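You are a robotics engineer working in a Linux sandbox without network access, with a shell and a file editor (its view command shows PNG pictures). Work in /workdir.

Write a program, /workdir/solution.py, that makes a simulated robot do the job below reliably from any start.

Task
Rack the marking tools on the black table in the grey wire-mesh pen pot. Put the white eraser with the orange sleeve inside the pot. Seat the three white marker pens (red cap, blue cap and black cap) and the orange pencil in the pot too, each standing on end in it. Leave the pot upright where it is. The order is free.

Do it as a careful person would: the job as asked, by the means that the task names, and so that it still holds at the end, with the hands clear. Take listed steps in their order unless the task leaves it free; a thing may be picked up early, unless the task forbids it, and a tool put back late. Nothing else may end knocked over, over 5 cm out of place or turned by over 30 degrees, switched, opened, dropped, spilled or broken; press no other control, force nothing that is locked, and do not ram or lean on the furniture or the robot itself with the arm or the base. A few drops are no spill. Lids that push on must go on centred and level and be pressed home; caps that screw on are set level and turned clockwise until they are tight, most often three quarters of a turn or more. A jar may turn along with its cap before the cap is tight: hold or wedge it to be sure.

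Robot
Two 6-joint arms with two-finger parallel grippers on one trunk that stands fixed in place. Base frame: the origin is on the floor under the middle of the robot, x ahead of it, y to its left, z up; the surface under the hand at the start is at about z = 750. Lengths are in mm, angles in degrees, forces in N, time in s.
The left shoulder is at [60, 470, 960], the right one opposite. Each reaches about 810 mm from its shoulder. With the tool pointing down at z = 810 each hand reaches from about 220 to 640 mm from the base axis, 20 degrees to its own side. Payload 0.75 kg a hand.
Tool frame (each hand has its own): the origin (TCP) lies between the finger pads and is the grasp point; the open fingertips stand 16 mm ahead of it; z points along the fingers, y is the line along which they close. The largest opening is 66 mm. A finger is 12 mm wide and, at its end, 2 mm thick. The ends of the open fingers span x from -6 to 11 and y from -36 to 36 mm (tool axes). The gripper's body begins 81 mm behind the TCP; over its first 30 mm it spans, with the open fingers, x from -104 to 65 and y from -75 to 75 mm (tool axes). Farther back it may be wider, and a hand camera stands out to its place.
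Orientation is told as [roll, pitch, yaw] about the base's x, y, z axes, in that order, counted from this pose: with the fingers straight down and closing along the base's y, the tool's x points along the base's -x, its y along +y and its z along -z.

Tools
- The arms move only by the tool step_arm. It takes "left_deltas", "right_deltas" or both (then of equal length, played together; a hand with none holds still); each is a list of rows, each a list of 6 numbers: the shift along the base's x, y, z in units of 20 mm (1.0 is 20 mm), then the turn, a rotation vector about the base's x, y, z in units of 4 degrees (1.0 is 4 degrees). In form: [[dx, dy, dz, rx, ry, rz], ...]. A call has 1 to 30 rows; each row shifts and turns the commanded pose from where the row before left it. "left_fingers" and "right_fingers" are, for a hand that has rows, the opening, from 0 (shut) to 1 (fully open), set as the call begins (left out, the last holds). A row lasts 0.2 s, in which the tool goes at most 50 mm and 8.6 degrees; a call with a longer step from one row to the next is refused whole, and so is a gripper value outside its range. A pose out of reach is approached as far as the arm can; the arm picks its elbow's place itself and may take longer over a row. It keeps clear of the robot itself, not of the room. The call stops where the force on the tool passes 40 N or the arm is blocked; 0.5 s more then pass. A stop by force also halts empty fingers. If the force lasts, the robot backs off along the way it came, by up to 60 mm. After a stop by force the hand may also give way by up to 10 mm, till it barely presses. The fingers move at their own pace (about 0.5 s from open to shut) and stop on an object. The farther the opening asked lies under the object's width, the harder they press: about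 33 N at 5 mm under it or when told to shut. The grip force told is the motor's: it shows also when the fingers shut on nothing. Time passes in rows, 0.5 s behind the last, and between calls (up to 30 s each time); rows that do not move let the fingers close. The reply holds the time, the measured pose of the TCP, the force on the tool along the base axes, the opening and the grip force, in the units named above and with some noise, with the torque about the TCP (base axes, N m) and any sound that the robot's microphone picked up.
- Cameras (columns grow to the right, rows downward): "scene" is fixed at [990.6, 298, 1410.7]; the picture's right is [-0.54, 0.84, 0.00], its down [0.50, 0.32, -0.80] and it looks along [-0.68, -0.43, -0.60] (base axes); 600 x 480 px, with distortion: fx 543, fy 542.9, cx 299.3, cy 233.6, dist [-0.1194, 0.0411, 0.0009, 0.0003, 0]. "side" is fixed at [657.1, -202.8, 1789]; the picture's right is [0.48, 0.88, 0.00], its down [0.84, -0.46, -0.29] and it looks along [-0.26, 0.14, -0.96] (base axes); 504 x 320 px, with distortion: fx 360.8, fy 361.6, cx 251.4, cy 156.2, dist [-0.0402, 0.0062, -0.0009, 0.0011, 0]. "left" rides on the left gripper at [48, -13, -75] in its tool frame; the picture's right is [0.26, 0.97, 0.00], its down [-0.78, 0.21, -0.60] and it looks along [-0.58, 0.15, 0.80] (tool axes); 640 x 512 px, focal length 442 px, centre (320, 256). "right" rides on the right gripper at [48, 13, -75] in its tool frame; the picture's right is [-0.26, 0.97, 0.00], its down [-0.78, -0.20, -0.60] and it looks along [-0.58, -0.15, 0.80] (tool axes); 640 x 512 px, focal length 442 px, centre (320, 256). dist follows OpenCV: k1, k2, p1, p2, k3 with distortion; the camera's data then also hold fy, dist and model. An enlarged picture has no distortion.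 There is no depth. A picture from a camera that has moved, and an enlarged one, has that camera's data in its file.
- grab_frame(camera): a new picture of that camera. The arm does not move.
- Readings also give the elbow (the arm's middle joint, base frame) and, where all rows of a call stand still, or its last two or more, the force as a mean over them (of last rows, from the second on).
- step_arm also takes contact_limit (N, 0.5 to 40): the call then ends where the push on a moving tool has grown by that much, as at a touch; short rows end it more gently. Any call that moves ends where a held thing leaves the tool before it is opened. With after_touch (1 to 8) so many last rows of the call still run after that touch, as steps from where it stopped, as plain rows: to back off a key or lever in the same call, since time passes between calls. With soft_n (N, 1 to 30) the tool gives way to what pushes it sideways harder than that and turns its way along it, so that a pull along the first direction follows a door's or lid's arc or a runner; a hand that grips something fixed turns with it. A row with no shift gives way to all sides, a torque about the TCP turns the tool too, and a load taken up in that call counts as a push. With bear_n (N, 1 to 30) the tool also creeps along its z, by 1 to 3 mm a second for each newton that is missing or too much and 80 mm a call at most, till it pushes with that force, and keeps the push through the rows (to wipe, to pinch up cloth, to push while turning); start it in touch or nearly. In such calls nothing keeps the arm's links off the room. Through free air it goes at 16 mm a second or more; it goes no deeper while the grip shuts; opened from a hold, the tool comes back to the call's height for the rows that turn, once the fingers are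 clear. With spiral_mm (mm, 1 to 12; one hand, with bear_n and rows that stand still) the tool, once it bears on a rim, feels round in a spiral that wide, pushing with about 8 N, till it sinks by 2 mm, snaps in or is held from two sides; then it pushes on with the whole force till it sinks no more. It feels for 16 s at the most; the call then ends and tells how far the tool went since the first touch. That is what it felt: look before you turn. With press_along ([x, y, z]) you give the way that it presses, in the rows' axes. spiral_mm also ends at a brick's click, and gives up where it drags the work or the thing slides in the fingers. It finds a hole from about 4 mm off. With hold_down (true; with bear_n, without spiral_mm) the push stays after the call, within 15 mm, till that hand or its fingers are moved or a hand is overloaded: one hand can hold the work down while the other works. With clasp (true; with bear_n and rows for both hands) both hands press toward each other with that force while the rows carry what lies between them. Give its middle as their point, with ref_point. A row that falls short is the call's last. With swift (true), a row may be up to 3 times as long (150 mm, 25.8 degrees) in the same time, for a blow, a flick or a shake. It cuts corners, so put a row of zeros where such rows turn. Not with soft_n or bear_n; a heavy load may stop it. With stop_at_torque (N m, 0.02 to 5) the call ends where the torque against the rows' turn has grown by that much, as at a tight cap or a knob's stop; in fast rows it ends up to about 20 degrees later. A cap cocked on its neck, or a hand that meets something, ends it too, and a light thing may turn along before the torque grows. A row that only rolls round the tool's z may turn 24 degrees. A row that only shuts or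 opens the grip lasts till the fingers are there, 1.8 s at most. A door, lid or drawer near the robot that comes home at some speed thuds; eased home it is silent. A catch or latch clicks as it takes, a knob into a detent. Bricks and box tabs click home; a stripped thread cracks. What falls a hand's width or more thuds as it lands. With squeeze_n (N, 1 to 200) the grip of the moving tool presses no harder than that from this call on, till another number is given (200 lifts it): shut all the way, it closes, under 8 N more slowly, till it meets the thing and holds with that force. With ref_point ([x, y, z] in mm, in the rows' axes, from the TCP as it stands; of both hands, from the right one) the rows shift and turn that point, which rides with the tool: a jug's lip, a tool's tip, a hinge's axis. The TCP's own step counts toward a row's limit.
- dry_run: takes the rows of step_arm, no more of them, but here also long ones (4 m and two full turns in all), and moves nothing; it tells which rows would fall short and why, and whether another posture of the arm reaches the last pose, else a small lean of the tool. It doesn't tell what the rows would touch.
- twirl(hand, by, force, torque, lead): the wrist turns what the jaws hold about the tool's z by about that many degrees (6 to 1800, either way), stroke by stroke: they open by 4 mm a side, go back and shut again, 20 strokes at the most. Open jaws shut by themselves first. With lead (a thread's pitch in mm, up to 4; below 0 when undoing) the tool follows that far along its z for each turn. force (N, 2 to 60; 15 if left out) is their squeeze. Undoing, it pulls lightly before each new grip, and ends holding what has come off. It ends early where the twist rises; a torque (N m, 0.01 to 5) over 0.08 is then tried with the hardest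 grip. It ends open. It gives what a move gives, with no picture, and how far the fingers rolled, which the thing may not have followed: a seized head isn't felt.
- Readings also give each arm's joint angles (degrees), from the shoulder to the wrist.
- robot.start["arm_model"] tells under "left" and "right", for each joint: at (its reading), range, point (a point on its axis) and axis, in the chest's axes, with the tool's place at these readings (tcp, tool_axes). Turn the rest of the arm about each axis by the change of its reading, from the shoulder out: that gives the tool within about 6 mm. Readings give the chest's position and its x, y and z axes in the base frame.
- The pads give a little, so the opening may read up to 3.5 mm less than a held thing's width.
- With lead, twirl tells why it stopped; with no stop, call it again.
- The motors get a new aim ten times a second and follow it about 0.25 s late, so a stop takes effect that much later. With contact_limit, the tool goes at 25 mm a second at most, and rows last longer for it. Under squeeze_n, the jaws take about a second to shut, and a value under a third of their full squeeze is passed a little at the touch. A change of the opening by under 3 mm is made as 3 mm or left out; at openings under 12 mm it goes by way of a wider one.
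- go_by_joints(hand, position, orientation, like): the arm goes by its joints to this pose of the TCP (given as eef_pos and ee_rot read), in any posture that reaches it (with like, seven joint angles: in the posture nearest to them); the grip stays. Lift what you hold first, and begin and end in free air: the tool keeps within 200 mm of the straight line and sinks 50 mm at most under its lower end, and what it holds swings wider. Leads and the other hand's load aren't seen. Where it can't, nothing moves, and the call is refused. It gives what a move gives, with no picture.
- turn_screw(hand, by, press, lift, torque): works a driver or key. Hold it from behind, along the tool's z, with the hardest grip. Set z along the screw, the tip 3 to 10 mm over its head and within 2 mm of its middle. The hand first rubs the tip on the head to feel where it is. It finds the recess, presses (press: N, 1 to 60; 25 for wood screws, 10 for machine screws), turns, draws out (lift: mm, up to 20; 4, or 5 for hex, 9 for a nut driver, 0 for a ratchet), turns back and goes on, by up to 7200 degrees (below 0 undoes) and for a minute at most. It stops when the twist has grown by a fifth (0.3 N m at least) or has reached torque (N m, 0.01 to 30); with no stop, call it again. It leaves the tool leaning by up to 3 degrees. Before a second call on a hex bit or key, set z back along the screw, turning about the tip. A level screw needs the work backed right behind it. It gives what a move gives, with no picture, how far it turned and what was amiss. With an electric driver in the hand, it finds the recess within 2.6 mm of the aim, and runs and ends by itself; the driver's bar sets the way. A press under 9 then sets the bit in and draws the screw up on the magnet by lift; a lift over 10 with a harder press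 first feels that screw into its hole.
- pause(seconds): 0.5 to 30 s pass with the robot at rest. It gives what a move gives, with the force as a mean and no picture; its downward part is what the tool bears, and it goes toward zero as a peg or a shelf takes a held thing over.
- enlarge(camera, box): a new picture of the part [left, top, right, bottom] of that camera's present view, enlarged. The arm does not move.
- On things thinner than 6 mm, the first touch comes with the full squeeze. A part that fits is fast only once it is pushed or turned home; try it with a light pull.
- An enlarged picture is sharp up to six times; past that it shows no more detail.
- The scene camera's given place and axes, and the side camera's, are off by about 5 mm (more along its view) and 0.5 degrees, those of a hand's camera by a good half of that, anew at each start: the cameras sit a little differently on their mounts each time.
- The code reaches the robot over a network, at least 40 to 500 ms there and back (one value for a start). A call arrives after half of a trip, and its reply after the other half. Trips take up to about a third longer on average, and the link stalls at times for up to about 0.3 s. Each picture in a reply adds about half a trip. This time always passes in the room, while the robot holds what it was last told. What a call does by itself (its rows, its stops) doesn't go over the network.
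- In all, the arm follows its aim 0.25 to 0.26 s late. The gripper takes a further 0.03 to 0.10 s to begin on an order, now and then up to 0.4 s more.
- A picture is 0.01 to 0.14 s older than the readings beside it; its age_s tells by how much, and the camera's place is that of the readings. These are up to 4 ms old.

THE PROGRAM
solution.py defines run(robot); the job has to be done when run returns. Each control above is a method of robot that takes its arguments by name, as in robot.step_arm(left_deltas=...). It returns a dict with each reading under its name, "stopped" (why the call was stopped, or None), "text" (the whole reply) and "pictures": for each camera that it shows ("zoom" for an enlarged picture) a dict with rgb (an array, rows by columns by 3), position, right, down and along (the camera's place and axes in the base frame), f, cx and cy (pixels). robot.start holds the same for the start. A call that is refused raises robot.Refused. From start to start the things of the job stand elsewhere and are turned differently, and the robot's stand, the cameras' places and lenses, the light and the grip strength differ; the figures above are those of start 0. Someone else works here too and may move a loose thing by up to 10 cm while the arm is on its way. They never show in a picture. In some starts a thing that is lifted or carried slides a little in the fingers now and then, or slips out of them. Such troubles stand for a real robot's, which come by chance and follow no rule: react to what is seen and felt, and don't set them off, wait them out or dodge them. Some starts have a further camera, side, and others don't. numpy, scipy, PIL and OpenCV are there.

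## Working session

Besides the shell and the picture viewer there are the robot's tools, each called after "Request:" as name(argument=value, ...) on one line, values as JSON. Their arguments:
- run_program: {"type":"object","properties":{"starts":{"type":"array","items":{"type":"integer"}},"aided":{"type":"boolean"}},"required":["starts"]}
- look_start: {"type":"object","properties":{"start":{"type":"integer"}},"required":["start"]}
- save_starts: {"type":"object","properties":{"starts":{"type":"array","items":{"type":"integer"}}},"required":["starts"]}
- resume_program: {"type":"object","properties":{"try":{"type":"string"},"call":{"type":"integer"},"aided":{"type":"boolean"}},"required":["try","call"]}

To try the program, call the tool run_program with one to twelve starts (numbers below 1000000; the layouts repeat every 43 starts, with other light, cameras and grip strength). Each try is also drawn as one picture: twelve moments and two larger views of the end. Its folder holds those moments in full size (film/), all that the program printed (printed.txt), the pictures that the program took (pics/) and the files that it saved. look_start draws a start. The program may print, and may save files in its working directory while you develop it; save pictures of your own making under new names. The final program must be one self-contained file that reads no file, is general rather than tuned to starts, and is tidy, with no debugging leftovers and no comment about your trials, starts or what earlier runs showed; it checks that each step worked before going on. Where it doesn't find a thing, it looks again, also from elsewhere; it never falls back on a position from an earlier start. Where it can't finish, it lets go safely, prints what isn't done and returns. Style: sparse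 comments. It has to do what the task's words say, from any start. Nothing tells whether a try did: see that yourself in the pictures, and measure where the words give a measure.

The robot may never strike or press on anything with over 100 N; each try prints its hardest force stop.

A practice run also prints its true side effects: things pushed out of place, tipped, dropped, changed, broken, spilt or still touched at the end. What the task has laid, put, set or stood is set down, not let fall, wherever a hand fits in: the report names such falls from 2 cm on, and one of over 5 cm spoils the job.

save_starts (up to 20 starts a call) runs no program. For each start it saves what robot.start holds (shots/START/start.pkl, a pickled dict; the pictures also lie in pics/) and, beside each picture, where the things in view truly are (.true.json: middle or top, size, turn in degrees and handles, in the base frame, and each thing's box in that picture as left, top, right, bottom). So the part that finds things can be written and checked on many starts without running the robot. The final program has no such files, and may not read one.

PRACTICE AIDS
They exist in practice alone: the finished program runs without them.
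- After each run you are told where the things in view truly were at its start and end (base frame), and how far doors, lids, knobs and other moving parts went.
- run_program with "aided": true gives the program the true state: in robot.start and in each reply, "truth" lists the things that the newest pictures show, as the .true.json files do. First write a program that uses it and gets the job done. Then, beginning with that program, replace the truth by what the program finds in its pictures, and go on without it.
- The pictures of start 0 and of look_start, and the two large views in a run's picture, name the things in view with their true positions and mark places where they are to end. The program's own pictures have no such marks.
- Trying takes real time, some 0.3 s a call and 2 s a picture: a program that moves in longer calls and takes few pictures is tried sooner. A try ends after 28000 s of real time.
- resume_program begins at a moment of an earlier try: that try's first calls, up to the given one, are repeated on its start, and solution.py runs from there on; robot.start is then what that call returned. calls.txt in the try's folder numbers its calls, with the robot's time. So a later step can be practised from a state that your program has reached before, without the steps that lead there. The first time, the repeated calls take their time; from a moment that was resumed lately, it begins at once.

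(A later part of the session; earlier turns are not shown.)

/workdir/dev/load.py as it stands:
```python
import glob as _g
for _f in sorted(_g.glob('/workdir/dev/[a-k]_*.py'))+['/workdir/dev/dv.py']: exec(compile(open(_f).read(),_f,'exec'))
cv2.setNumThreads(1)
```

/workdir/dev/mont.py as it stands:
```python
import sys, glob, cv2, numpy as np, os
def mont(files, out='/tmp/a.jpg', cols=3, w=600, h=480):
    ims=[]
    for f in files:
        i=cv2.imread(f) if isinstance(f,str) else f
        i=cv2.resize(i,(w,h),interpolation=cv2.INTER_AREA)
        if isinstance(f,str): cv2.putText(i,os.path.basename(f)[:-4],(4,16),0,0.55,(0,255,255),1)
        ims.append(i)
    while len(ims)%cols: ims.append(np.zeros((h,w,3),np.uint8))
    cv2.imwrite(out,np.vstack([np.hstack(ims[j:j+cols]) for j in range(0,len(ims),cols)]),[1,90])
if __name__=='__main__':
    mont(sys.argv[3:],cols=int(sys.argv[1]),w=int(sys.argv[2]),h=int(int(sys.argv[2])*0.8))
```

View /workdir/runs/029_start887459/film.png

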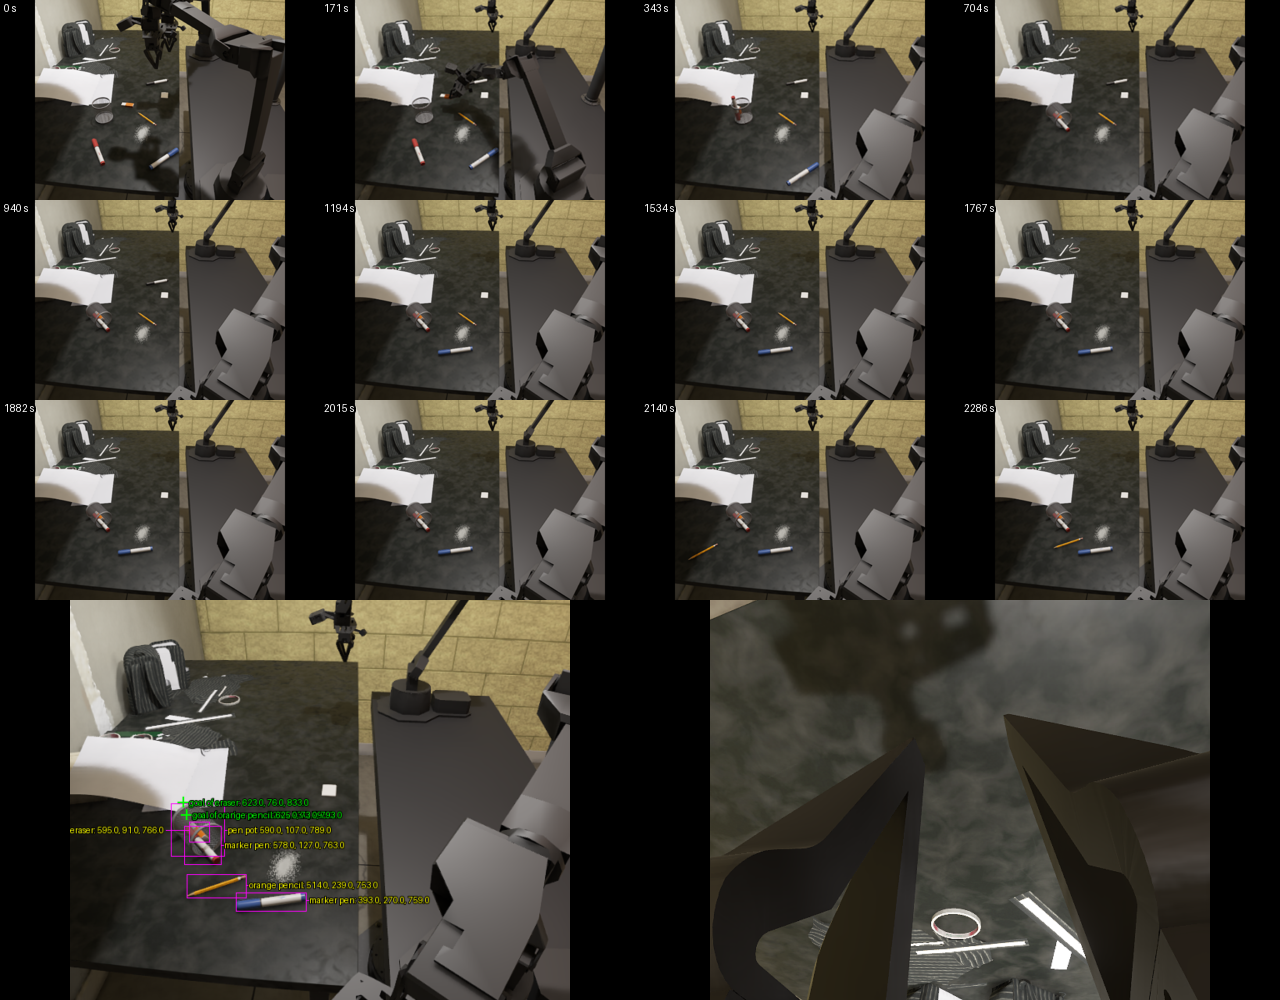

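```bash
cd /workdir/dev && grep -nE "=====|RECOVER|^the |^there|^something|STOP|TEXT|^lower|^plan" ../runs/029_start887459/dbg.txt | cut -c1-150 | head -50
```

```text
12:===== eraser
13:plan right cost 0.0 stand slant 48 tool [451.   4. 767.] az -4 cpu 42
27:plan left cost 0.0 stand slant 48 tool [461.  -7. 767.] az -5 cpu 49
60:lower stand cost 2.7 foot [480.  -0. 750.] top [480.   0. 812.] az 0
69:===== eraser
70:plan left cost 0.0 pot slant -23 tool [479.   3. 819.] az -90 cpu 59
92:lower pot cost 2.4 foot [ 20.2 -10.    6.3] top [ 20.2 -10.   68.3] az -31
110:===== red marker
111:plan left cost 0.0 pot slant 50 tool [509. 335. 767.] az -56 cpu 65
134:lower pot cost 0.0 foot [20.  12.5  0.5] top [ 20.   12.5 135.5] az -75
153:===== blue marker
154:plan left cost 0.0 pot slant 50 tool [321. 337. 767.] az -137 cpu 74
164:the blue marker isn't where it was
165:!!!!! RECOVER 156
167:===== blue marker
173:plan left cost 0.0 pot slant 50 tool [323. 401. 767.] az -139 cpu 85
211:lower pot cost 0.0 foot [ -2.5 -22.5   0.4] top [ -2.5 -22.5 135.4] az -0
217:something is in the way of the blue marker
218:!!!!! RECOVER 202
220:===== blue marker
250:lower pot cost 0.0 foot [-20.  -10.    0.4] top [-20.  -10.  135.4] az -0
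262:the blue marker or the pot has shifted
263:!!!!! RECOVER 230
265:===== blue marker
290:lower pot cost 0.7 foot [-2.5 20.   0.6] top [-11.9  20.  135.3] az -54
311:the blue marker or the pot has shifted
312:!!!!! RECOVER 265
314:===== blue marker
338:the pot isn't where it was
339:!!!!! RECOVER 281
340:===== blue marker
359:the pot isn't where it was
360:!!!!! RECOVER 294
361:===== blue marker
380:the pot isn't where it was
381:!!!!! RECOVER 307
382:===== blue marker
401:the pot isn't where it was
402:!!!!! RECOVER 320
403:===== blue marker
422:the pot isn't where it was
423:!!!!! RECOVER 335
424:===== blue marker
443:the pot isn't where it was
444:!!!!! RECOVER 350
445:===== blue marker
467:[365] STOP stopped in row 19 (left hand): the held thing left the tool; the commanded pose is now the measured one
468:[365] TEXT ['heard: thud', 'stopped in row 19 (left hand): the held thing left the tool; the commanded pose is now the measured one']
469:the left arm stopped: stopped in row 19 (left hand): the held thing left the tool; the commanded pose is now the measured one
470:!!!!! RECOVER 365
```

```bash
cd /workdir/dev && sed -n '173,340p' ../runs/029_start887459/dbg.txt | cut -c1-175
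```

```text
plan left cost 0.0 pot slant 50 tool [323. 401. 767.] az -139 cpu 85
[165] travel left [ -7.  -2. 127.  -8.  61. 133.] err 0.2
[166] t=364 left: blu@[278. 363. 759.] m0.84
[167] travel left [  3.  22. 119. -24.  72. 153.] err 0.4
[168] go [322. 401. 827.] miss 0.9 off [-0.9  0.  -0.2] w 33.5 F [-10.5, 0.1, 2.9]
[169] t=367 left: blu@[278. 363. 759.] m0.81
[170] go [322. 401. 785.] miss 1.1 off [-0.9  0.4 -0.2] w 33.5 F [-10.6, 0.6, 5.6]
[171] t=368 left: blu@[278. 363. 759.] m0.70
[172] go [323. 401. 777.] miss 1.3 off [-1.1  0.3  0.8] w 33.5 F [2.3, 2.1, 6.2]
[176] touch 1.1 Fz 7.7
[177] grip 0 -> 15.6 tool [322.5 400.3 768.5] lowest 751.1
[178] go [323. 400. 788.] miss 1.2 off [-0.1  0.7 -1.5] w 15.6 F [12.5, -0.4, -10.3]
[179] go [322. 401. 827.] miss 0.8 off [-0.7  0.2 -0.4] w 15.6 F [-4.4, -0.5, -10.3]
[180] pursue n=295 score 0.68 blu@[277. 363. 817.] moved [-1.8 -2.5 -1. ] 0deg le:0.62/0.5 sc:0.46/0.8 si:0.95/0.9
[180] t=379 left: blu@[277. 363. 817.] m0.66; pen@[375.  78. 754.] m0.45
[181] t=379 scene: blu@[276. 364. 817.] m0.65
[182] t=379 side: blu@[276. 363. 816.] m0.95
[183] travel left [-49.  34.  57.  42.  56. 114.] err 0.3
[184] pursue n=316 score 0.40 blu@[571.  77. 979.] lean 1 moved [-0.3  0.4  2.7] 1deg le:0.44/0.5 sc:0.38/0.7 si:0.27/0.1
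[184] t=387 left: blu@[571.  77. 978.] lean 1 m0.48
[185] t=387 scene: 
[186] t=387 side: 
[184] pursue n=1 score 0.26 era@[596.  81. 783.] lean 2 moved [-1.1  0.  -0.3] 1deg le:0.00/0.0 sc:0.26/0.5 si:0.00/0.0
[184] pursue n=1428 score 0.26 era@[596.  81. 783.] lean 2 moved [-1.1  0.  -0.3] 1deg le:0.00/0.0 sc:0.26/0.5 si:0.00/0.0
[184] pursue n=1 score 0.30 red@[597. 104. 821.] lean 0 moved [-0.1  0.2 -0.3] 0deg le:0.00/0.0 sc:0.30/1.0 si:0.00/0.0
[184] pursue n=1548 score 0.30 red@[597. 104. 821.] lean 0 moved [-0.1  0.2 -0.3] 0deg le:0.00/0.0 sc:0.30/1.0 si:0.00/0.0
[188] travel left [ 55. -25. 128.   0.  77.  -0.] err 0.3
[189] t=407 scene: pot@[577.  92. 750.] m0.13
[190] t=407 side: pot@[576.  93. 750.] m0.26
[192] travel left [-49.  34.  58.  42.  56. 114.] err 0.2
[193] pursue n=302 score 0.27 blu@[572.  79. 974.] lean 5 moved [ 4.  -0.   1.6] 4deg le:0.39/0.5 sc:0.18/0.7 si:0.24/0.1
[193] t=420 left: 
[194] t=420 scene: 
[195] t=420 side: 
[193] pursue n=1 score 0.25 era@[596.  81. 784.] lean 2 moved [-0.  -0.1  0.1] 0deg le:0.00/0.0 sc:0.25/0.5 si:0.00/0.0
[193] pursue n=1437 score 0.25 era@[596.  81. 784.] lean 2 moved [-0.  -0.1  0.1] 0deg le:0.00/0.0 sc:0.25/0.5 si:0.00/0.0
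[193] pursue n=1 score 0.29 red@[597. 104. 821.] lean 0 moved [ 0.1 -0.1 -0. ] 0deg le:0.00/0.0 sc:0.29/1.0 si:0.00/0.0
[193] pursue n=1551 score 0.29 red@[597. 104. 821.] lean 0 moved [ 0.1 -0.1 -0. ] 0deg le:0.00/0.0 sc:0.29/1.0 si:0.00/0.0
lower pot cost 0.0 foot [ -2.5 -22.5   0.4] top [ -2.5 -22.5 135.4] az -0
[196] go [ 557.   78. 1024.] miss 1.4 off [-0.1 -1.1 -0.8] w 15.6 F [5.2, -5.7, 6.5]
[197] go [557.  78. 992.] miss 0.8 off [ 0.5 -0.6  0.1] w 15.6 F [4.3, -5.1, 6.5]
[198] t=431 left: blu@[570.  79. 931.] lean 2 m0.27
[199] go [557.  78. 965.] miss 1.1 off [0.2 0.4 0.7] w 15.6 F [3.0, -4.5, 6.5]
[202] go [565.  70. 928.] miss 8.7 off [ 0.9 -2.6 11.4] w 15.6 F [1.6, -5.9, 13.0]
something is in the way of the blue marker
!!!!! RECOVER 202
[204] go [ 557.   78. 1032.] miss 5.6 off [-0.4 -0.3 -9.1] w 15.6 F [-0.5, 2.9, -9.4]
===== blue marker
[206] pursue n=309 score 0.34 blu@[569.  80. 965.] lean 3 moved [ 2.2 -0.1  1.7] 3deg le:0.40/0.5 sc:0.31/0.8 si:0.24/0.1
[206] t=443 left: blu@[570.  80. 964.] lean 3 m0.43
[207] t=443 scene: 
[208] t=443 side: 
[206] pursue n=1 score 0.12 era@[595.  82. 783.] lean 3 moved [-0.6  0.5 -0.4] 1deg le:0.00/0.0 sc:0.12/0.5 si:0.00/0.0
[206] pursue n=1440 score 0.21 era@[554.  81. 784.] lean 1 moved [-41.9  -0.6   0.5] 177deg le:0.37/0.5 sc:0.07/1.0 si:0.00/0.0
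[206] pursue n=1 score 0.09 red@[598. 102. 822.] lean 1 moved [ 0.7 -2.5  1.3] 1deg le:0.00/0.0 sc:0.09/1.0 si:0.00/0.0
[206] pursue n=1552 score 0.18 red@[603. 103. 823.] lean 0 moved [ 5.8 -1.2  1.9] 0deg le:0.00/0.0 sc:0.18/1.0 si:0.00/0.0
[209] travel left [-48.  33.  58.  37.  59. 118.] err 0.5
[210] pursue n=302 score 0.43 blu@[561.  86. 966.] lean 1 moved [-0.1 -0.2  0.5] 0deg le:0.55/0.5 sc:0.36/0.8 si:0.20/0.1
[210] t=452 left: blu@[561.  86. 966.] lean 1 m0.55
[211] t=452 scene: 
[212] t=452 side: 
[210] pursue n=1 score 0.15 era@[595.  82. 783.] lean 3 moved [-0.7  0.6 -0.5] 1deg le:0.00/0.0 sc:0.15/0.5 si:0.00/0.0
[210] pursue n=1440 score 0.31 era@[594.  89. 787.] lean 23 moved [-2.2  7.2  3.1] 23deg le:0.00/0.0 sc:0.31/0.4 si:0.00/0.0
[210] pursue n=1 score 0.12 red@[598. 102. 822.] lean 1 moved [ 0.9 -2.3  1.3] 1deg le:0.00/0.0 sc:0.12/1.0 si:0.00/0.0
[210] pursue n=1552 score 0.12 red@[598. 102. 822.] lean 1 moved [ 0.9 -2.3  1.3] 1deg le:0.00/0.0 sc:0.12/1.0 si:0.00/0.0
[214] travel left [ 55. -25. 128.   0.  77.  -0.] err 0.3
[215] t=473 scene: 
[216] t=473 side: pot@[583.  90. 750.] m0.24
[218] travel left [-48.  33.  57.  37.  59. 118.] err 0.2
[219] pursue n=302 score 0.10 blu@[567.  89. 969.] lean 2 moved [ 1.1  0.1 -0.3] 2deg le:0.16/0.5 sc:0.05/0.7 si:0.17/0.1
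[219] t=486 left: pot@[583.  90. 750.] m0.53
[220] t=486 scene: 
[221] t=486 side: 
[219] pursue n=1 score 0.16 era@[595.  82. 783.] lean 3 moved [-0.7  0.6 -0.4] 1deg le:0.00/0.0 sc:0.16/0.5 si:0.00/0.0
[219] pursue n=1338 score 0.37 era@[604.  79. 785.] lean 0 moved [ 8.4 -2.1  1.7] 2deg le:0.00/0.0 sc:0.37/0.4 si:0.00/0.0
[219] pursue n=1 score 0.10 red@[598. 102. 823.] lean 1 moved [ 1.2 -2.5  1.5] 1deg le:0.00/0.0 sc:0.10/1.0 si:0.00/0.0
[219] pursue n=1328 score 0.17 red@[603. 102. 822.] lean 1 moved [ 6.2 -2.2  1.1] 0deg le:0.00/0.0 sc:0.17/1.0 si:0.00/0.0
lower pot cost 0.0 foot [-20.  -10.    0.4] top [-20.  -10.  135.4] az -0
[225] go [ 557.   88. 1024.] miss 1.5 off [0.  1.  1.8] w 15.6 F [-2.6, 0.4, 4.3]
[226] go [557.  88. 992.] miss 1.6 off [-0.7 -0.5 -1.8] w 15.6 F [4.1, -3.9, 6.0]
[227] t=498 left: 
[228] pursue n=302 score 0.39 blu@[579.  89. 954.] lean 19 moved [12.7 -0.1 23.3] 19deg le:0.48/0.4 sc:0.05/0.8 si:0.72/0.5
[228] t=498 left: 
[229] t=498 scene: 
[230] t=498 side: blu@[579.  89. 954.] lean 19 m0.71
[228] pursue n=1 score 0.08 era@[596.  81. 782.] lean 2 moved [-0.4  0.1 -1. ] 0deg le:0.01/0.5 sc:0.13/0.5 si:0.00/0.0
[228] pursue n=1338 score 0.22 era@[605.  78. 785.] lean 2 moved [ 9.  -3.3  1.2] 3deg le:0.02/0.3 sc:0.38/0.4 si:0.00/0.0
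[228] pursue n=1 score 0.15 red@[598. 102. 823.] lean 2 moved [ 1.2 -2.4  1.5] 1deg le:0.00/0.0 sc:0.15/1.0 si:0.01/0.0
[228] pursue n=1328 score 0.15 red@[598. 102. 823.] lean 2 moved [ 1.2 -2.4  1.5] 1deg le:0.00/0.0 sc:0.15/1.0 si:0.01/0.0
the blue marker or the pot has shifted
!!!!! RECOVER 230
[232] go [ 557.   88. 1032.] miss 2.7 off [-0.2  2.7  0.6] w 15.6 F [-2.9, 2.9, -9.1]
===== blue marker
[234] pursue n=406 score 0.35 blu@[580.  92. 997.] lean 19 moved [ 0.4 -0.4 -0.1] 1deg le:0.49/0.4 sc:0.01/0.7 si:0.72/0.4
[234] t=510 left: pot@[583.  90. 750.] m0.44
[235] t=510 scene: 
[236] t=510 side: blu@[580.  92. 997.] lean 20 m0.72
[234] pursue n=1 score 0.04 era@[595.  83. 783.] lean 2 moved [-0.9  1.4  0.1] 0deg le:-0.04/0.6 sc:0.13/0.5 si:0.00/0.0
[234] pursue n=1337 score 0.31 era@[600.  89. 786.] lean 1 moved [4.2 7.8 2.3] 2deg le:0.29/0.5 sc:0.33/0.4 si:0.00/0.0
[234] pursue n=1 score 0.11 red@[598. 101. 823.] lean 1 moved [ 0.9 -2.6  1.5] 1deg le:0.00/0.0 sc:0.11/1.0 si:0.00/0.0
[234] pursue n=1328 score 0.18 red@[603. 103. 823.] lean 0 moved [ 5.6 -0.9  2. ] 0deg le:0.00/0.0 sc:0.19/1.0 si:0.03/0.0
[237] travel left [-43.  38.  46.  17.  72. 131.] err 0.2
[238] pursue n=397 score 0.17 blu@[565.  97. 962.] lean 7 moved [ 3.8 -0.5 -5.6] 4deg le:0.35/0.5 sc:0.01/0.7 si:0.00/0.0
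[238] t=519 left: blu@[561.  97. 967.] lean 3 m0.36; pen@[375.  78. 754.] m0.86; pot@[584.  89. 750.] m0.48
[239] t=519 scene: 
[240] t=519 side: 
[238] pursue n=1 score 0.06 era@[596.  81. 783.] lean 1 moved [-0.6 -0.5 -0.5] 0deg le:0.05/0.6 sc:0.07/0.5 si:-0.00/0.0
[238] pursue n=1338 score 0.45 era@[605.  79. 786.] lean 1 moved [ 8.9 -2.6  2.1] 1deg le:0.51/1.0 sc:0.34/0.3 si:0.00/0.0
[238] pursue n=1 score 0.33 red@[602. 102. 822.] lean 1 moved [ 4.9 -1.8  1.3] 1deg le:0.50/1.0 sc:0.15/1.0 si:0.00/0.0
[238] pursue n=1594 score 0.40 red@[603. 102. 822.] lean 0 moved [ 6.3 -2.3  1.1] 0deg le:0.61/1.0 sc:0.19/1.0 si:0.00/0.0
[243] travel left [ -33.   34.   53.  -11.   65. -154.] err 0.3
[244] pursue n=406 score 0.06 blu@[564. 102. 970.] lean 5 moved [-0.5 -0.6 -0.4] 2deg le:0.16/0.5 sc:-0.11/0.5 si:0.12/0.5
[244] t=546 left: pot@[584.  90. 750.] m0.70
[245] t=546 scene: pot@[584.  90. 750.] m0.09
[246] t=546 side: pot@[584.  89. 749.] m0.59
[244] pursue n=1 score 0.57 era@[606.  77. 785.] lean 1 moved [ 0.8 -1.3 -0.9] 1deg le:0.68/0.9 sc:0.37/0.4 si:0.59/1.0
[244] pursue n=1 score 0.52 red@[604. 101. 821.] lean 0 moved [ 2.  -1.5 -1. ] 1deg le:0.66/0.5 sc:0.24/1.0 si:0.68/0.6
lower pot cost 0.7 foot [-2.5 20.   0.6] top [-11.9  20.  135.3] az -54
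[247] go [ 555.  109. 1006.] miss 0.8 off [ 0.2 -0.5  0.6] w 15.6 F [26.7, -15.4, 5.7]
[250] go [558. 109. 974.] miss 5.9 off [ 1.5 -2.4  5.3] w 15.6 F [16.4, -12.4, 15.1]
[251] t=552 left: pot@[584.  89. 749.] m0.66
[252] pursue n=406 score 0.24 blu@[564. 109. 913.] lean 8 moved [ -4.6   9.4 -24.7] 10deg le:0.24/0.5 sc:0.23/0.6 si:0.24/0.1
[252] t=552 left: pot@[584.  89. 749.] m0.65
[253] t=552 scene: pot@[584.  89. 749.] m0.08
[254] t=552 side: pot@[584.  89. 749.] m0.62
[252] pursue n=1 score 0.58 era@[606.  78. 785.] lean 1 moved [0.  0.2 0.1] 0deg le:0.74/0.6 sc:0.38/0.4 si:0.58/1.0
[252] pursue n=1 score 0.50 red@[604. 101. 821.] lean 0 moved [-0.2  0.5  0.1] 0deg le:0.79/0.3 sc:0.22/1.0 si:0.68/0.5
[257] go [560. 109. 946.] miss 1.1 off [-0.5 -0.   0.5] w 15.6 F [7.5, -4.0, -4.9]
[261] go [567. 116. 909.] miss 0.6 off [-0.4  0.1 -0.8] w 15.6 F [4.8, -2.0, -5.6]
[262] t=564 left: 
[263] pursue n=406 score 0.52 blu@[559. 139. 853.] lean 32 moved [-16.6  29.3 -13.7] 34deg le:0.67/0.6 sc:0.43/0.5 si:0.28/0.2
[263] t=564 left: blu@[559. 139. 852.] lean 33 m0.67
[264] t=564 scene: blu@[559. 139. 853.] lean 32 m0.43
[265] t=564 side: 
[263] pursue n=1 score 0.03 era@[607.  77. 785.] lean 6 moved [ 1.  -0.7  0.3] 6deg le:0.07/0.8 sc:-0.01/0.1 si:0.01/1.0
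[263] pursue n=1426 score 0.19 era@[604.  87. 785.] lean 3 moved [-1.8  9.7  0.3] 177deg le:0.29/0.5 sc:0.07/0.1 si:0.12/0.6
[263] pursue n=1 score 0.06 red@[605. 101. 820.] lean 2 moved [ 1.5 -0.6 -1. ] 2deg le:0.04/0.9 sc:0.06/0.7 si:0.08/0.9
[263] pursue n=1620 score 0.18 red@[592. 110. 819.] lean 20 moved [-12.2   9.3  -2.7] 20deg le:0.29/0.4 sc:0.18/0.6 si:0.07/0.4
the blue marker or the pot has shifted
!!!!! RECOVER 265
[267] go [ 555.  109. 1014.] miss 0.4 off [-0.3 -0.1 -0.6] w 15.6 F [-2.6, 3.4, -10.2]
===== blue marker
[269] pursue n=295 score 0.48 blu@[547. 131. 959.] lean 32 moved [ 0.  -0.5 -0.3] 1deg le:0.56/0.6 sc:0.45/0.6 si:0.31/0.2
[269] t=580 left: blu@[547. 131. 959.] lean 32 m0.55
[270] t=580 scene: blu@[547. 131. 959.] lean 32 m0.45
[271] t=580 side: 
[269] pursue n=1 score -0.04 era@[607.  77. 785.] lean 3 moved [ 1.6 -0.8 -0.1] 4deg le:-0.08/1.0 sc:-0.02/0.4 si:-0.01/1.0
[269] pursue n=1426 score 0.21 era@[594.  90. 765.] moved [-11.5  12.2 -19.4] 89deg le:0.13/0.4 sc:0.23/1.0 si:0.24/0.8
[269] pursue n=1 score 0.09 red@[605. 101. 820.] lean 1 moved [ 1.1  0.2 -1.2] 1deg le:0.11/0.5 sc:0.07/1.0 si:0.08/0.6
[269] pursue n=1621 score 0.18 red@[586. 114. 821.] lean 11 moved [-17.9  12.9  -0.7] 11deg le:0.00/0.0 sc:0.10/1.0 si:0.30/0.4
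[274] travel left [-48.  29.  74.  62.  46.  97.] err 0.3
[275] pursue n=295 score 0.37 blu@[575. 105. 973.] lean 1 moved [-0.1  0.   1.6] 1deg le:0.53/0.6 sc:0.19/0.8 si:0.48/0.2
[275] t=606 left: blu@[574. 105. 973.] lean 1 m0.58
[276] t=606 scene: 
[277] t=606 side: 
[275] pursue n=1 score 0.07 era@[605.  76. 785.] lean 0 moved [-0.9 -1.4  0.5] 1deg le:0.10/0.8 sc:0.03/0.5 si:0.00/0.0
[275] pursue n=1426 score 0.25 era@[600.  84. 785.] lean 3 moved [-5.8  6.5  0.1] 176deg le:0.43/0.5 sc:0.10/0.5 si:0.00/0.0
[275] pursue n=1 score 0.07 red@[604. 103. 821.] lean 1 moved [ 0.5  1.5 -0.6] 1deg le:-0.03/0.0 sc:0.08/1.0 si:0.00/0.0
[275] pursue n=1621 score 0.22 red@[577. 107. 819.] lean 20 moved [-26.5   5.3  -2.3] 20deg le:0.40/0.5 sc:0.07/1.0 si:0.00/0.0
[279] travel left [ 55. -25. 128.   0.  77.  -0.] err 0.2
[280] t=628 scene: 
[281] t=628 side: 
[280] t=628 scene: 
[281] t=628 side: 
[280] discover pot@[584.  89. 749.]
the pot isn't where it was
!!!!! RECOVER 281
===== blue marker
```

```bash
cd /workdir/dev && cat t29.py; cat t31.py; cat dv.py
```

```text
exec(open('load.py').read())
run=sys.argv[1]
ims=show(run,[int(c) for c in sys.argv[2:]])
mont(ims,w=640,h=512)
exec(open('load.py').read())
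run=sys.argv[1]; c0,c1=int(sys.argv[2]),int(sys.argv[3])
M=pickle.load(open(f'/workdir/runs/{run}/moves.pkl','rb'))
c=max(c for c,_ in calls_of(run) if c<=c0); E,v=replay(run,c); B=E.belief
pot=B.pose('pot').p
for n,hand,cmd,q,stop,held,F in M:
    if c0<=n<=c1:
        T=B.tool(hand,q=q); s=''
        if held and B.holder.get(held): s=f'foot {T(foot_of(held,B.own_pose(held))[0])-pot}'
        print(n,hand,len(cmd),'tool',T.p,s,'q',np.degrees(q),'cmd-q',np.array2string(np.degrees(cmd[-1]-q+SAG*loads(q)),precision=2),F,stop and stop[:30])
print([ (t['name'],t['centre'],t['yaw'],t['tilt']) for t in v.truth if 'pen' in t['name']], pot)
import pickle, json, glob, os, sys, time
np.set_printoptions(precision=1, suppress=True, linewidth=200)
def truth_things(tr, view=None):
    out=[]
    for t in tr:
        n={'pen pot':'pot','eraser':'eraser','orange pencil':'pencil','marker pen':'marker'}.get(t['name'])
        if n: out.append((n,t))
    return out
def start_truth(i):
    s=pickle.load(open(f'/workdir/shots/{i}/start.pkl','rb'))
    v=View(s['pictures']['scene'],'scene'); res={}
    for n,t in truth_things(json.load(open(f'/workdir/shots/{i}/pics/000_scene.true.json'))['things']):
        x,y,_=t['centre']; yaw=rad(t['yaw'])
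        if n=='marker':
            P=lying('red marker',x,y,yaw); P=P.moved(P.R[:,1]*-0.0)
            c=np.median(sample(v.rgb,v.pixels(P([[a,b,0] for a in range(30,60,4) for b in (-3,0,3)]))),0)
            res.setdefault('m',[]).append((c,P))
        else: res[n]=lying(n,x,y,yaw)
    m=res.pop('m'); m.sort(key=lambda a:a[0][0]-a[0][2])
    for n,(c,P) in zip(['blue marker','black marker','red marker'],m): res[n]=P
    return s,res
def draw(view, items, gain=1.0):
    im=np.clip(view.rgb[...,::-1]*gain,0,255).astype(np.uint8).copy()
    im[view.clear<0.5]=im[view.clear<0.5]//2+np.array([40,0,0],np.uint8)
    for it in items:
        name,pose=it[:2]; col=it[2] if len(it)>2 else (0,255,0)
        t=Trace(view,name,pose)
        for u in t.uv[t.weight>0]:
            if np.all(np.abs(u)<3000): cv2.circle(im,(int(round(u[0]*4)),int(round(u[1]*4))),4,col,-1,cv2.LINE_AA,2)
    return im
from mont import mont
def tool_pose(o,h): return Pose(o[h+'_eef_pos'], Rotation.from_euler('xyz',o[h+'_ee_rot'],degrees=True).as_matrix()@DOWN)
def deg6(d): return np.r_[d[:3],np.degrees(d[3:])]
def unplain(o):
    if isinstance(o,tuple) and o and o[0]=='pose': return Pose(o[1],o[2])
    if isinstance(o,dict): return {k:unplain(v) for k,v in o.items()}
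    return o
class Dummy: pass
_logs={}
def replay(run, call):
    """Eyes (with belief as before that picture) and the view taken at that call."""
    d=f'/workdir/runs/{run}'
    if run not in _logs: _logs[run]=pickle.load(open(d+'/log.pkl','rb'))
    e=[e for e in _logs[run] if e['pic'][0]==call][0]
    files=sorted((f for f in glob.glob(d+'/pics/*.png') if not os.path.basename(f).startswith('000_')),key=lambda f:int(os.path.basename(f).split('_')[0]))
    pic=dict(e['pic'][2]); pic['rgb']=cv2.imread(files[e['npic']-1])[...,::-1]
    B=Belief()
    for k,v in unplain(e['belief']).items(): setattr(B,k,copy.deepcopy(v))
    E=Eyes.__new__(Eyes); E.belief=B; E.arms=Dummy(); E.arms.opening=e['opening']; E.racked=list(e['racked']); E.facing=dict(e['facing']); E.ruled_out={n:[] for n in SHAPES}; E.fixed={}; E.sightings={n:[] for n in SHAPES}; E.backgrounds={}; E.discovered={}
    v=View(pic,e['camera']); v.file=files[e['npic']-1]; v.truth=e['truth']; v.call=call
    E.furnish(v)
    if e['camera'] in HANDS: hide_fingers(v,B.tool(e['camera']),e['opening'][e['camera']])
    return E,v
import copy
def calls_of(run):
    if run not in _logs: _logs[run]=pickle.load(open(f'/workdir/runs/{run}/log.pkl','rb'))
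    return [(e['pic'][0],e['camera']) for e in _logs[run]]
def show(run, calls, cols=3, w=520, gain=1.0):
    ims=[]
    for c in calls:
        E,v=replay(run,c); im=draw(v,[(n,E.belief.pose(n)) for n in E.belief.base],gain); im=cv2.resize(im,(640,512)); cv2.putText(im,f'{run[4:]} {c} {v.camera}',(4,20),0,0.7,(0,255,255),2); ims.append(im)
    return ims
def votes_pic(v,name,P,size=500,label=''):
    t=Trace(v,name,P); votes,seen=t.votes(); H=size/2
    im=v.rgb[...,::-1].astype(np.uint8).copy(); c0=np.clip(t.uv,0,v.size).mean(0); h=min(max(np.ptp(t.uv,axis=0).max()*.8,30),400)
    M=np.array([[H/h,0,H-c0[0]*H/h],[0,H/h,H-c0[1]*H/h]]); im=cv2.warpAffine(im,M,(size,size))
    for u,a,s in zip(t.uv,votes,seen):
        q=M@np.r_[u,1]
        if np.abs(q).max()<3000: cv2.circle(im,(int(q[0]),int(q[1])),3,(255,0,0) if s==0 else (0,int(255*max(a,0)),int(255*min(1,1-a))),-1)
    cv2.putText(im,f'{label} {t.match():.2f}',(4,20),0,0.6,(0,255,255),2)
    return im
```

```bash
cd /workdir/dev && python3 t29.py 029_start887459 184 185 186 189 190 193 198 206 207 && sed -n '110,152p' ../runs/029_start887459/dbg.txt | cut -c1-175 | grep -vE "go \["
```

```text
===== red marker
plan left cost 0.0 pot slant 50 tool [509. 335. 767.] az -56 cpu 65
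[104] travel left [-13.  19.  96.  -8.  55.  43.] err 0.7
[105] t=249 left: pot@[574.  91. 750.] m0.38; red@[542. 286. 759.] m0.84
[106] travel left [ -4.  24. 115. -69.  31. 106.] err 0.3
[108] t=253 left: red@[542. 286. 759.] m0.73
[110] t=254 left: red@[542. 286. 759.] m0.64
[116] touch 0.9 Fz 8.9
[117] grip 0 -> 15.6 tool [510.3 334.  768.2] lowest 750.8
[120] pursue n=295 score 0.70 red@[541. 288. 816.] moved [ 0.2 -0.8 -0.7] 1deg le:0.40/0.5 sc:0.00/0.0 si:0.94/0.8
[120] t=266 left: red@[541. 288. 816.] m0.42
[121] t=266 scene: pot@[574.  91. 750.] m0.33
[122] t=266 side: pot@[574.  91. 750.] m0.52; red@[541. 288. 816.] m0.95
[124] travel left [ -23.   35.   57.  -44.   59. -119.] err 0.7
[125] pursue n=316 score 0.53 red@[589. 111. 972.] lean 0 moved [-1.   0.2  2.1] 0deg le:0.21/0.5 sc:0.53/0.4 si:0.81/0.8
[125] t=278 left: bla@[ 353. -229.  759.] m0.75; pot@[575.  91. 749.] m0.41; red@[590. 110. 971.] lean 0 m0.38
[126] t=278 scene: pot@[574.  91. 749.] m0.12; red@[589. 110. 973.] lean 0 m0.56
[127] t=278 side: pot@[574.  91. 749.] m0.45; red@[589. 110. 973.] lean 0 m0.80
[125] pursue n=1 score 0.45 era@[596.  81. 784.] lean 1 moved [ 0.1  0.4 -0.2] 1deg le:0.00/0.0 sc:0.32/1.0 si:0.58/1.0
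lower pot cost 0.0 foot [20.  12.5  0.5] top [ 20.   12.5 135.5] az -75
[132] t=284 left: bla@[ 353. -229.  759.] m0.54; pot@[574.  91. 749.] m0.38; red@[589. 109. 931.] lean 0 m0.35
[136] t=289 left: red@[596. 104. 865.] lean 0 m0.37
[139] grip 27 -> 26.5 tool [593.  114.1 875.3] lowest 862.5
[143] travel left [-37.  27.  72.   0.  65.  -4.] err 0.2
[144] t=309 left: pot@[576.  92. 749.] m0.47
[145] t=309 scene: pot@[576.  92. 749.] m0.10
[146] t=309 side: pot@[576.  92. 749.] m0.43
[144] pursue n=1 score 0.48 era@[597.  81. 784.] lean 1 moved [ 1.6  0.4 -0.1] 0deg le:0.53/1.0 sc:0.34/0.4 si:0.54/1.0
[144] pursue n=1 score 0.51 red@[597. 104. 821.] lean 0 moved [ 2.2 -0.6  0.1] 0deg le:0.61/1.0 sc:0.26/1.0 si:0.67/0.9
[144] pursue n=1595 score 0.51 red@[597. 104. 821.] lean 0 moved [ 2.2 -0.6  0.1] 0deg le:0.61/1.0 sc:0.26/1.0 si:0.67/0.9
```

View /tmp/a.jpg

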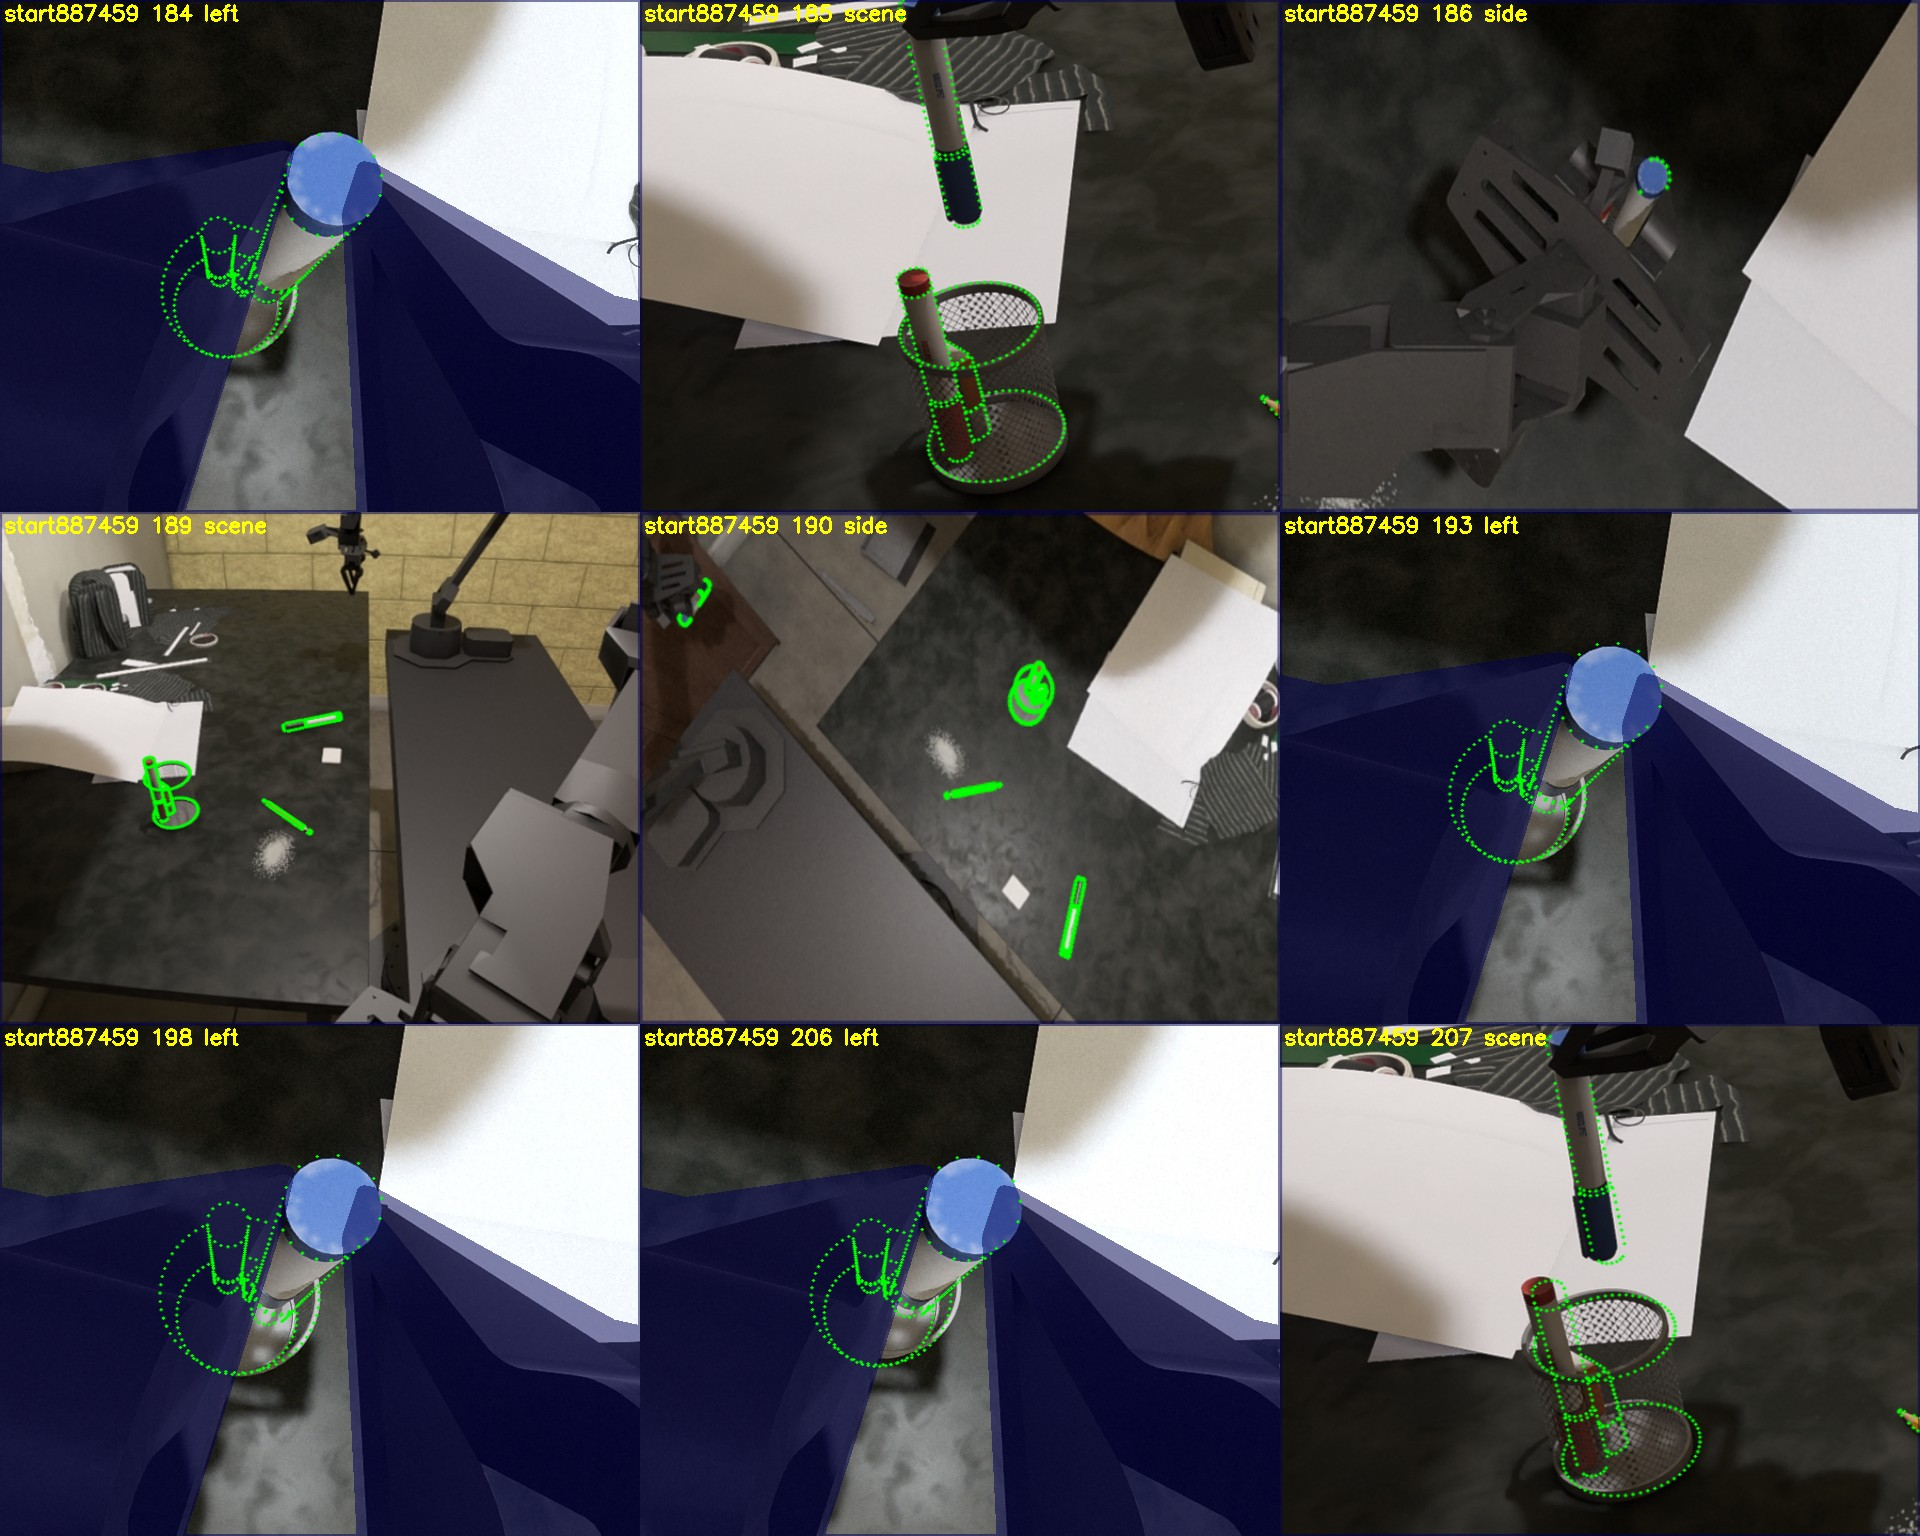

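```bash
cd /workdir/dev && python3 t29.py 029_start887459 194 211 219 220 227 229 244 245 246 && cp /tmp/a.jpg /tmp/b.jpg && python3 t29.py 029_start887459 251 253 254 262 264 265 && python3 t31.py 029_start887459 187 202 | cut -c1-210;  python3 t31.py 029_start887459 246 262 | cut -c1-210
```

```text
188 left 45 tool [187.6 642.2 990.8] foot [-331.9  619.9  148.6] q [ 54.9 -25.2 127.9  -0.   77.3   0. ] cmd-q [ 0.19  0.9   0.47 -0.14 -0.15 -0.23] [2.1, 0.6, 6.4] None
192 left 45 tool [ 557.8   78.  1031.9] foot [-10.3 -14.9 153.2] q [-49.   34.1  58.2  42.4  56.3 113.7] cmd-q [-0.14  1.22 -0.12  0.1  -0.27  0.02] [-11.9, 12.2, -1.4] None
196 left 3 tool [ 557.2   77.3 1022.8] foot [-11.  -15.8 144.1] q [-49.1  34.3  59.6  43.1  55.2 112.1] cmd-q [-0.03  1.03  0.64  0.01 -0.31  0.09] [5.2, -5.7, 6.5] None
197 left 5 tool [557.8  77.9 991.6] foot [-10.6 -15.  112.9] q [-49.   35.2  64.   45.5  51.3 108. ] cmd-q [ 0.15  1.11  0.81  0.28 -0.33 -0.42] [4.3, -5.1, 6.5] None
199 left 5 tool [557.3  78.8 965.2] foot [-14.2 -13.8  86.4] q [-48.7  36.5  66.1  45.8  49.4 106.1] cmd-q [ 0.19  1.21  0.68 -0.18 -0.5  -0.28] [3.0, -4.5, 6.5] None
200 left 6 tool [567.6  70.4 939.9] foot [ -1.4 -22.7  61.2] q [-48.6  40.4  64.7  48.5  46.9 103.2] cmd-q [ 0.15  2.01  0.28 -0.62 -0.54 -0.68] [-16.8, 15.9, 6.0] None
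201 left 5 tool [567.3  68.8 939.3] foot [ -1.2 -24.7  60.6] q [-48.7  40.4  64.9  48.8  46.3 102.9] cmd-q [-0.07  2.22  0.84 -1.39  0.02 -0.55] [5.7, -8.8, 13.6] None
202 left 6 tool [566.   67.8 939. ] foot [ -3.1 -26.5  60.2] q [-48.8  40.4  64.9  48.4  46.5 102.7] cmd-q [ 0.34  2.42  0.94 -1.23  0.31 -0.39] [1.6, -5.9, 13.0] None
[] [576.4  92.5 749.5]
247 left 2 tool [ 555.8  108.9 1006.4] foot [-17.1  12.3 146.9] q [ -33.1   34.3   54.   -11.    63.5 -154. ] cmd-q [-0.17 -1.32  0.74 -0.01 -0.51  0.4 ] [26.7, -15.4, 5.7] None
248 left 6 tool [559.8 107.  979.3] foot [-11.7   9.  120. ] q [ -33.    34.8   58.7  -12.    57.5 -152.3] cmd-q [ 0.09  1.44  1.06  0.36 -0.03  0.21] [16.2, -9.8, 15.0] None
249 left 3 tool [559.2 107.  979.1] foot [-12.    9.3 119.8] q [ -33.1   34.6   58.9  -11.6   57.3 -152.4] cmd-q [-0.07  1.56  1.02  0.42  0.49 -0.01] [14.6, -7.7, 14.7] None
250 left 4 tool [559.3 107.  979.1] foot [-11.6   9.3 119.9] q [ -33.1   34.6   59.1  -11.6   57.1 -152.5] cmd-q [0.25 1.68 0.95 0.41 0.82 0.33] [16.4, -12.4, 15.1] None
255 left 6 tool [558.2 111.6 942.2] foot [-15.2  16.1  82.6] q [ -32.8   36.    63.2  -12.    53.5 -151. ] cmd-q [ 0.12  1.47  0.32 -0.08 -0.15  0.19] [3.7, -3.5, 7.1] None
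256 left 3 tool [558.5 111.3 940.5] foot [-15.4  15.9  80.9] q [ -32.8   36.3   62.8  -12.1   53.7 -151.1] cmd-q [-0.19  0.77 -0.18 -0.08 -0.46 -0.08] [-15.0, 9.5, -3.6] None
257 left 4 tool [559.1 109.6 946.3] foot [-14.   13.7  86.7] q [ -32.9   36.1   62.3  -12.    54.  -151.2] cmd-q [-0.11 -1.31  0.34 -0.14 -0.79  0.07] [7.5, -4.0, -4.9] None
258 left 6 tool [566.  118.2 906.6] foot [-6.8 22.6 47. ] q [ -31.8   38.2   66.3  -13.5   48.2 -148.1] cmd-q [ 0.15  1.48  0.24 -0.29 -0.22  0.08] [3.6, -2.8, 5.9] None
259 left 2 tool [565.8 118.2 905. ] foot [-7.6 22.1 45.4] q [ -31.7   38.4   66.2  -13.9   48.3 -147.9] cmd-q [-0.04  1.32 -0.58  0.13  0.06 -0.46] [-21.7, 12.3, -1.4] None
260 left 3 tool [565.9 118.2 905.4] foot [-7.4 22.4 45.8] q [ -31.7   38.4   66.1  -13.7   48.4 -148.1] cmd-q [-0.24 -0.   -0.56  0.23 -0.2  -0.34] [-1.4, 1.9, -3.5] None
261 left 3 tool [566.8 116.7 907.9] foot [-5.7 20.4 48.4] q [ -31.8   38.2   66.   -13.7   48.  -148.2] cmd-q [-0.15 -1.18 -0.58  0.02 -0.08 -0.29] [4.8, -2.0, -5.6] None
[] [583.6  89.5 749.7]
```

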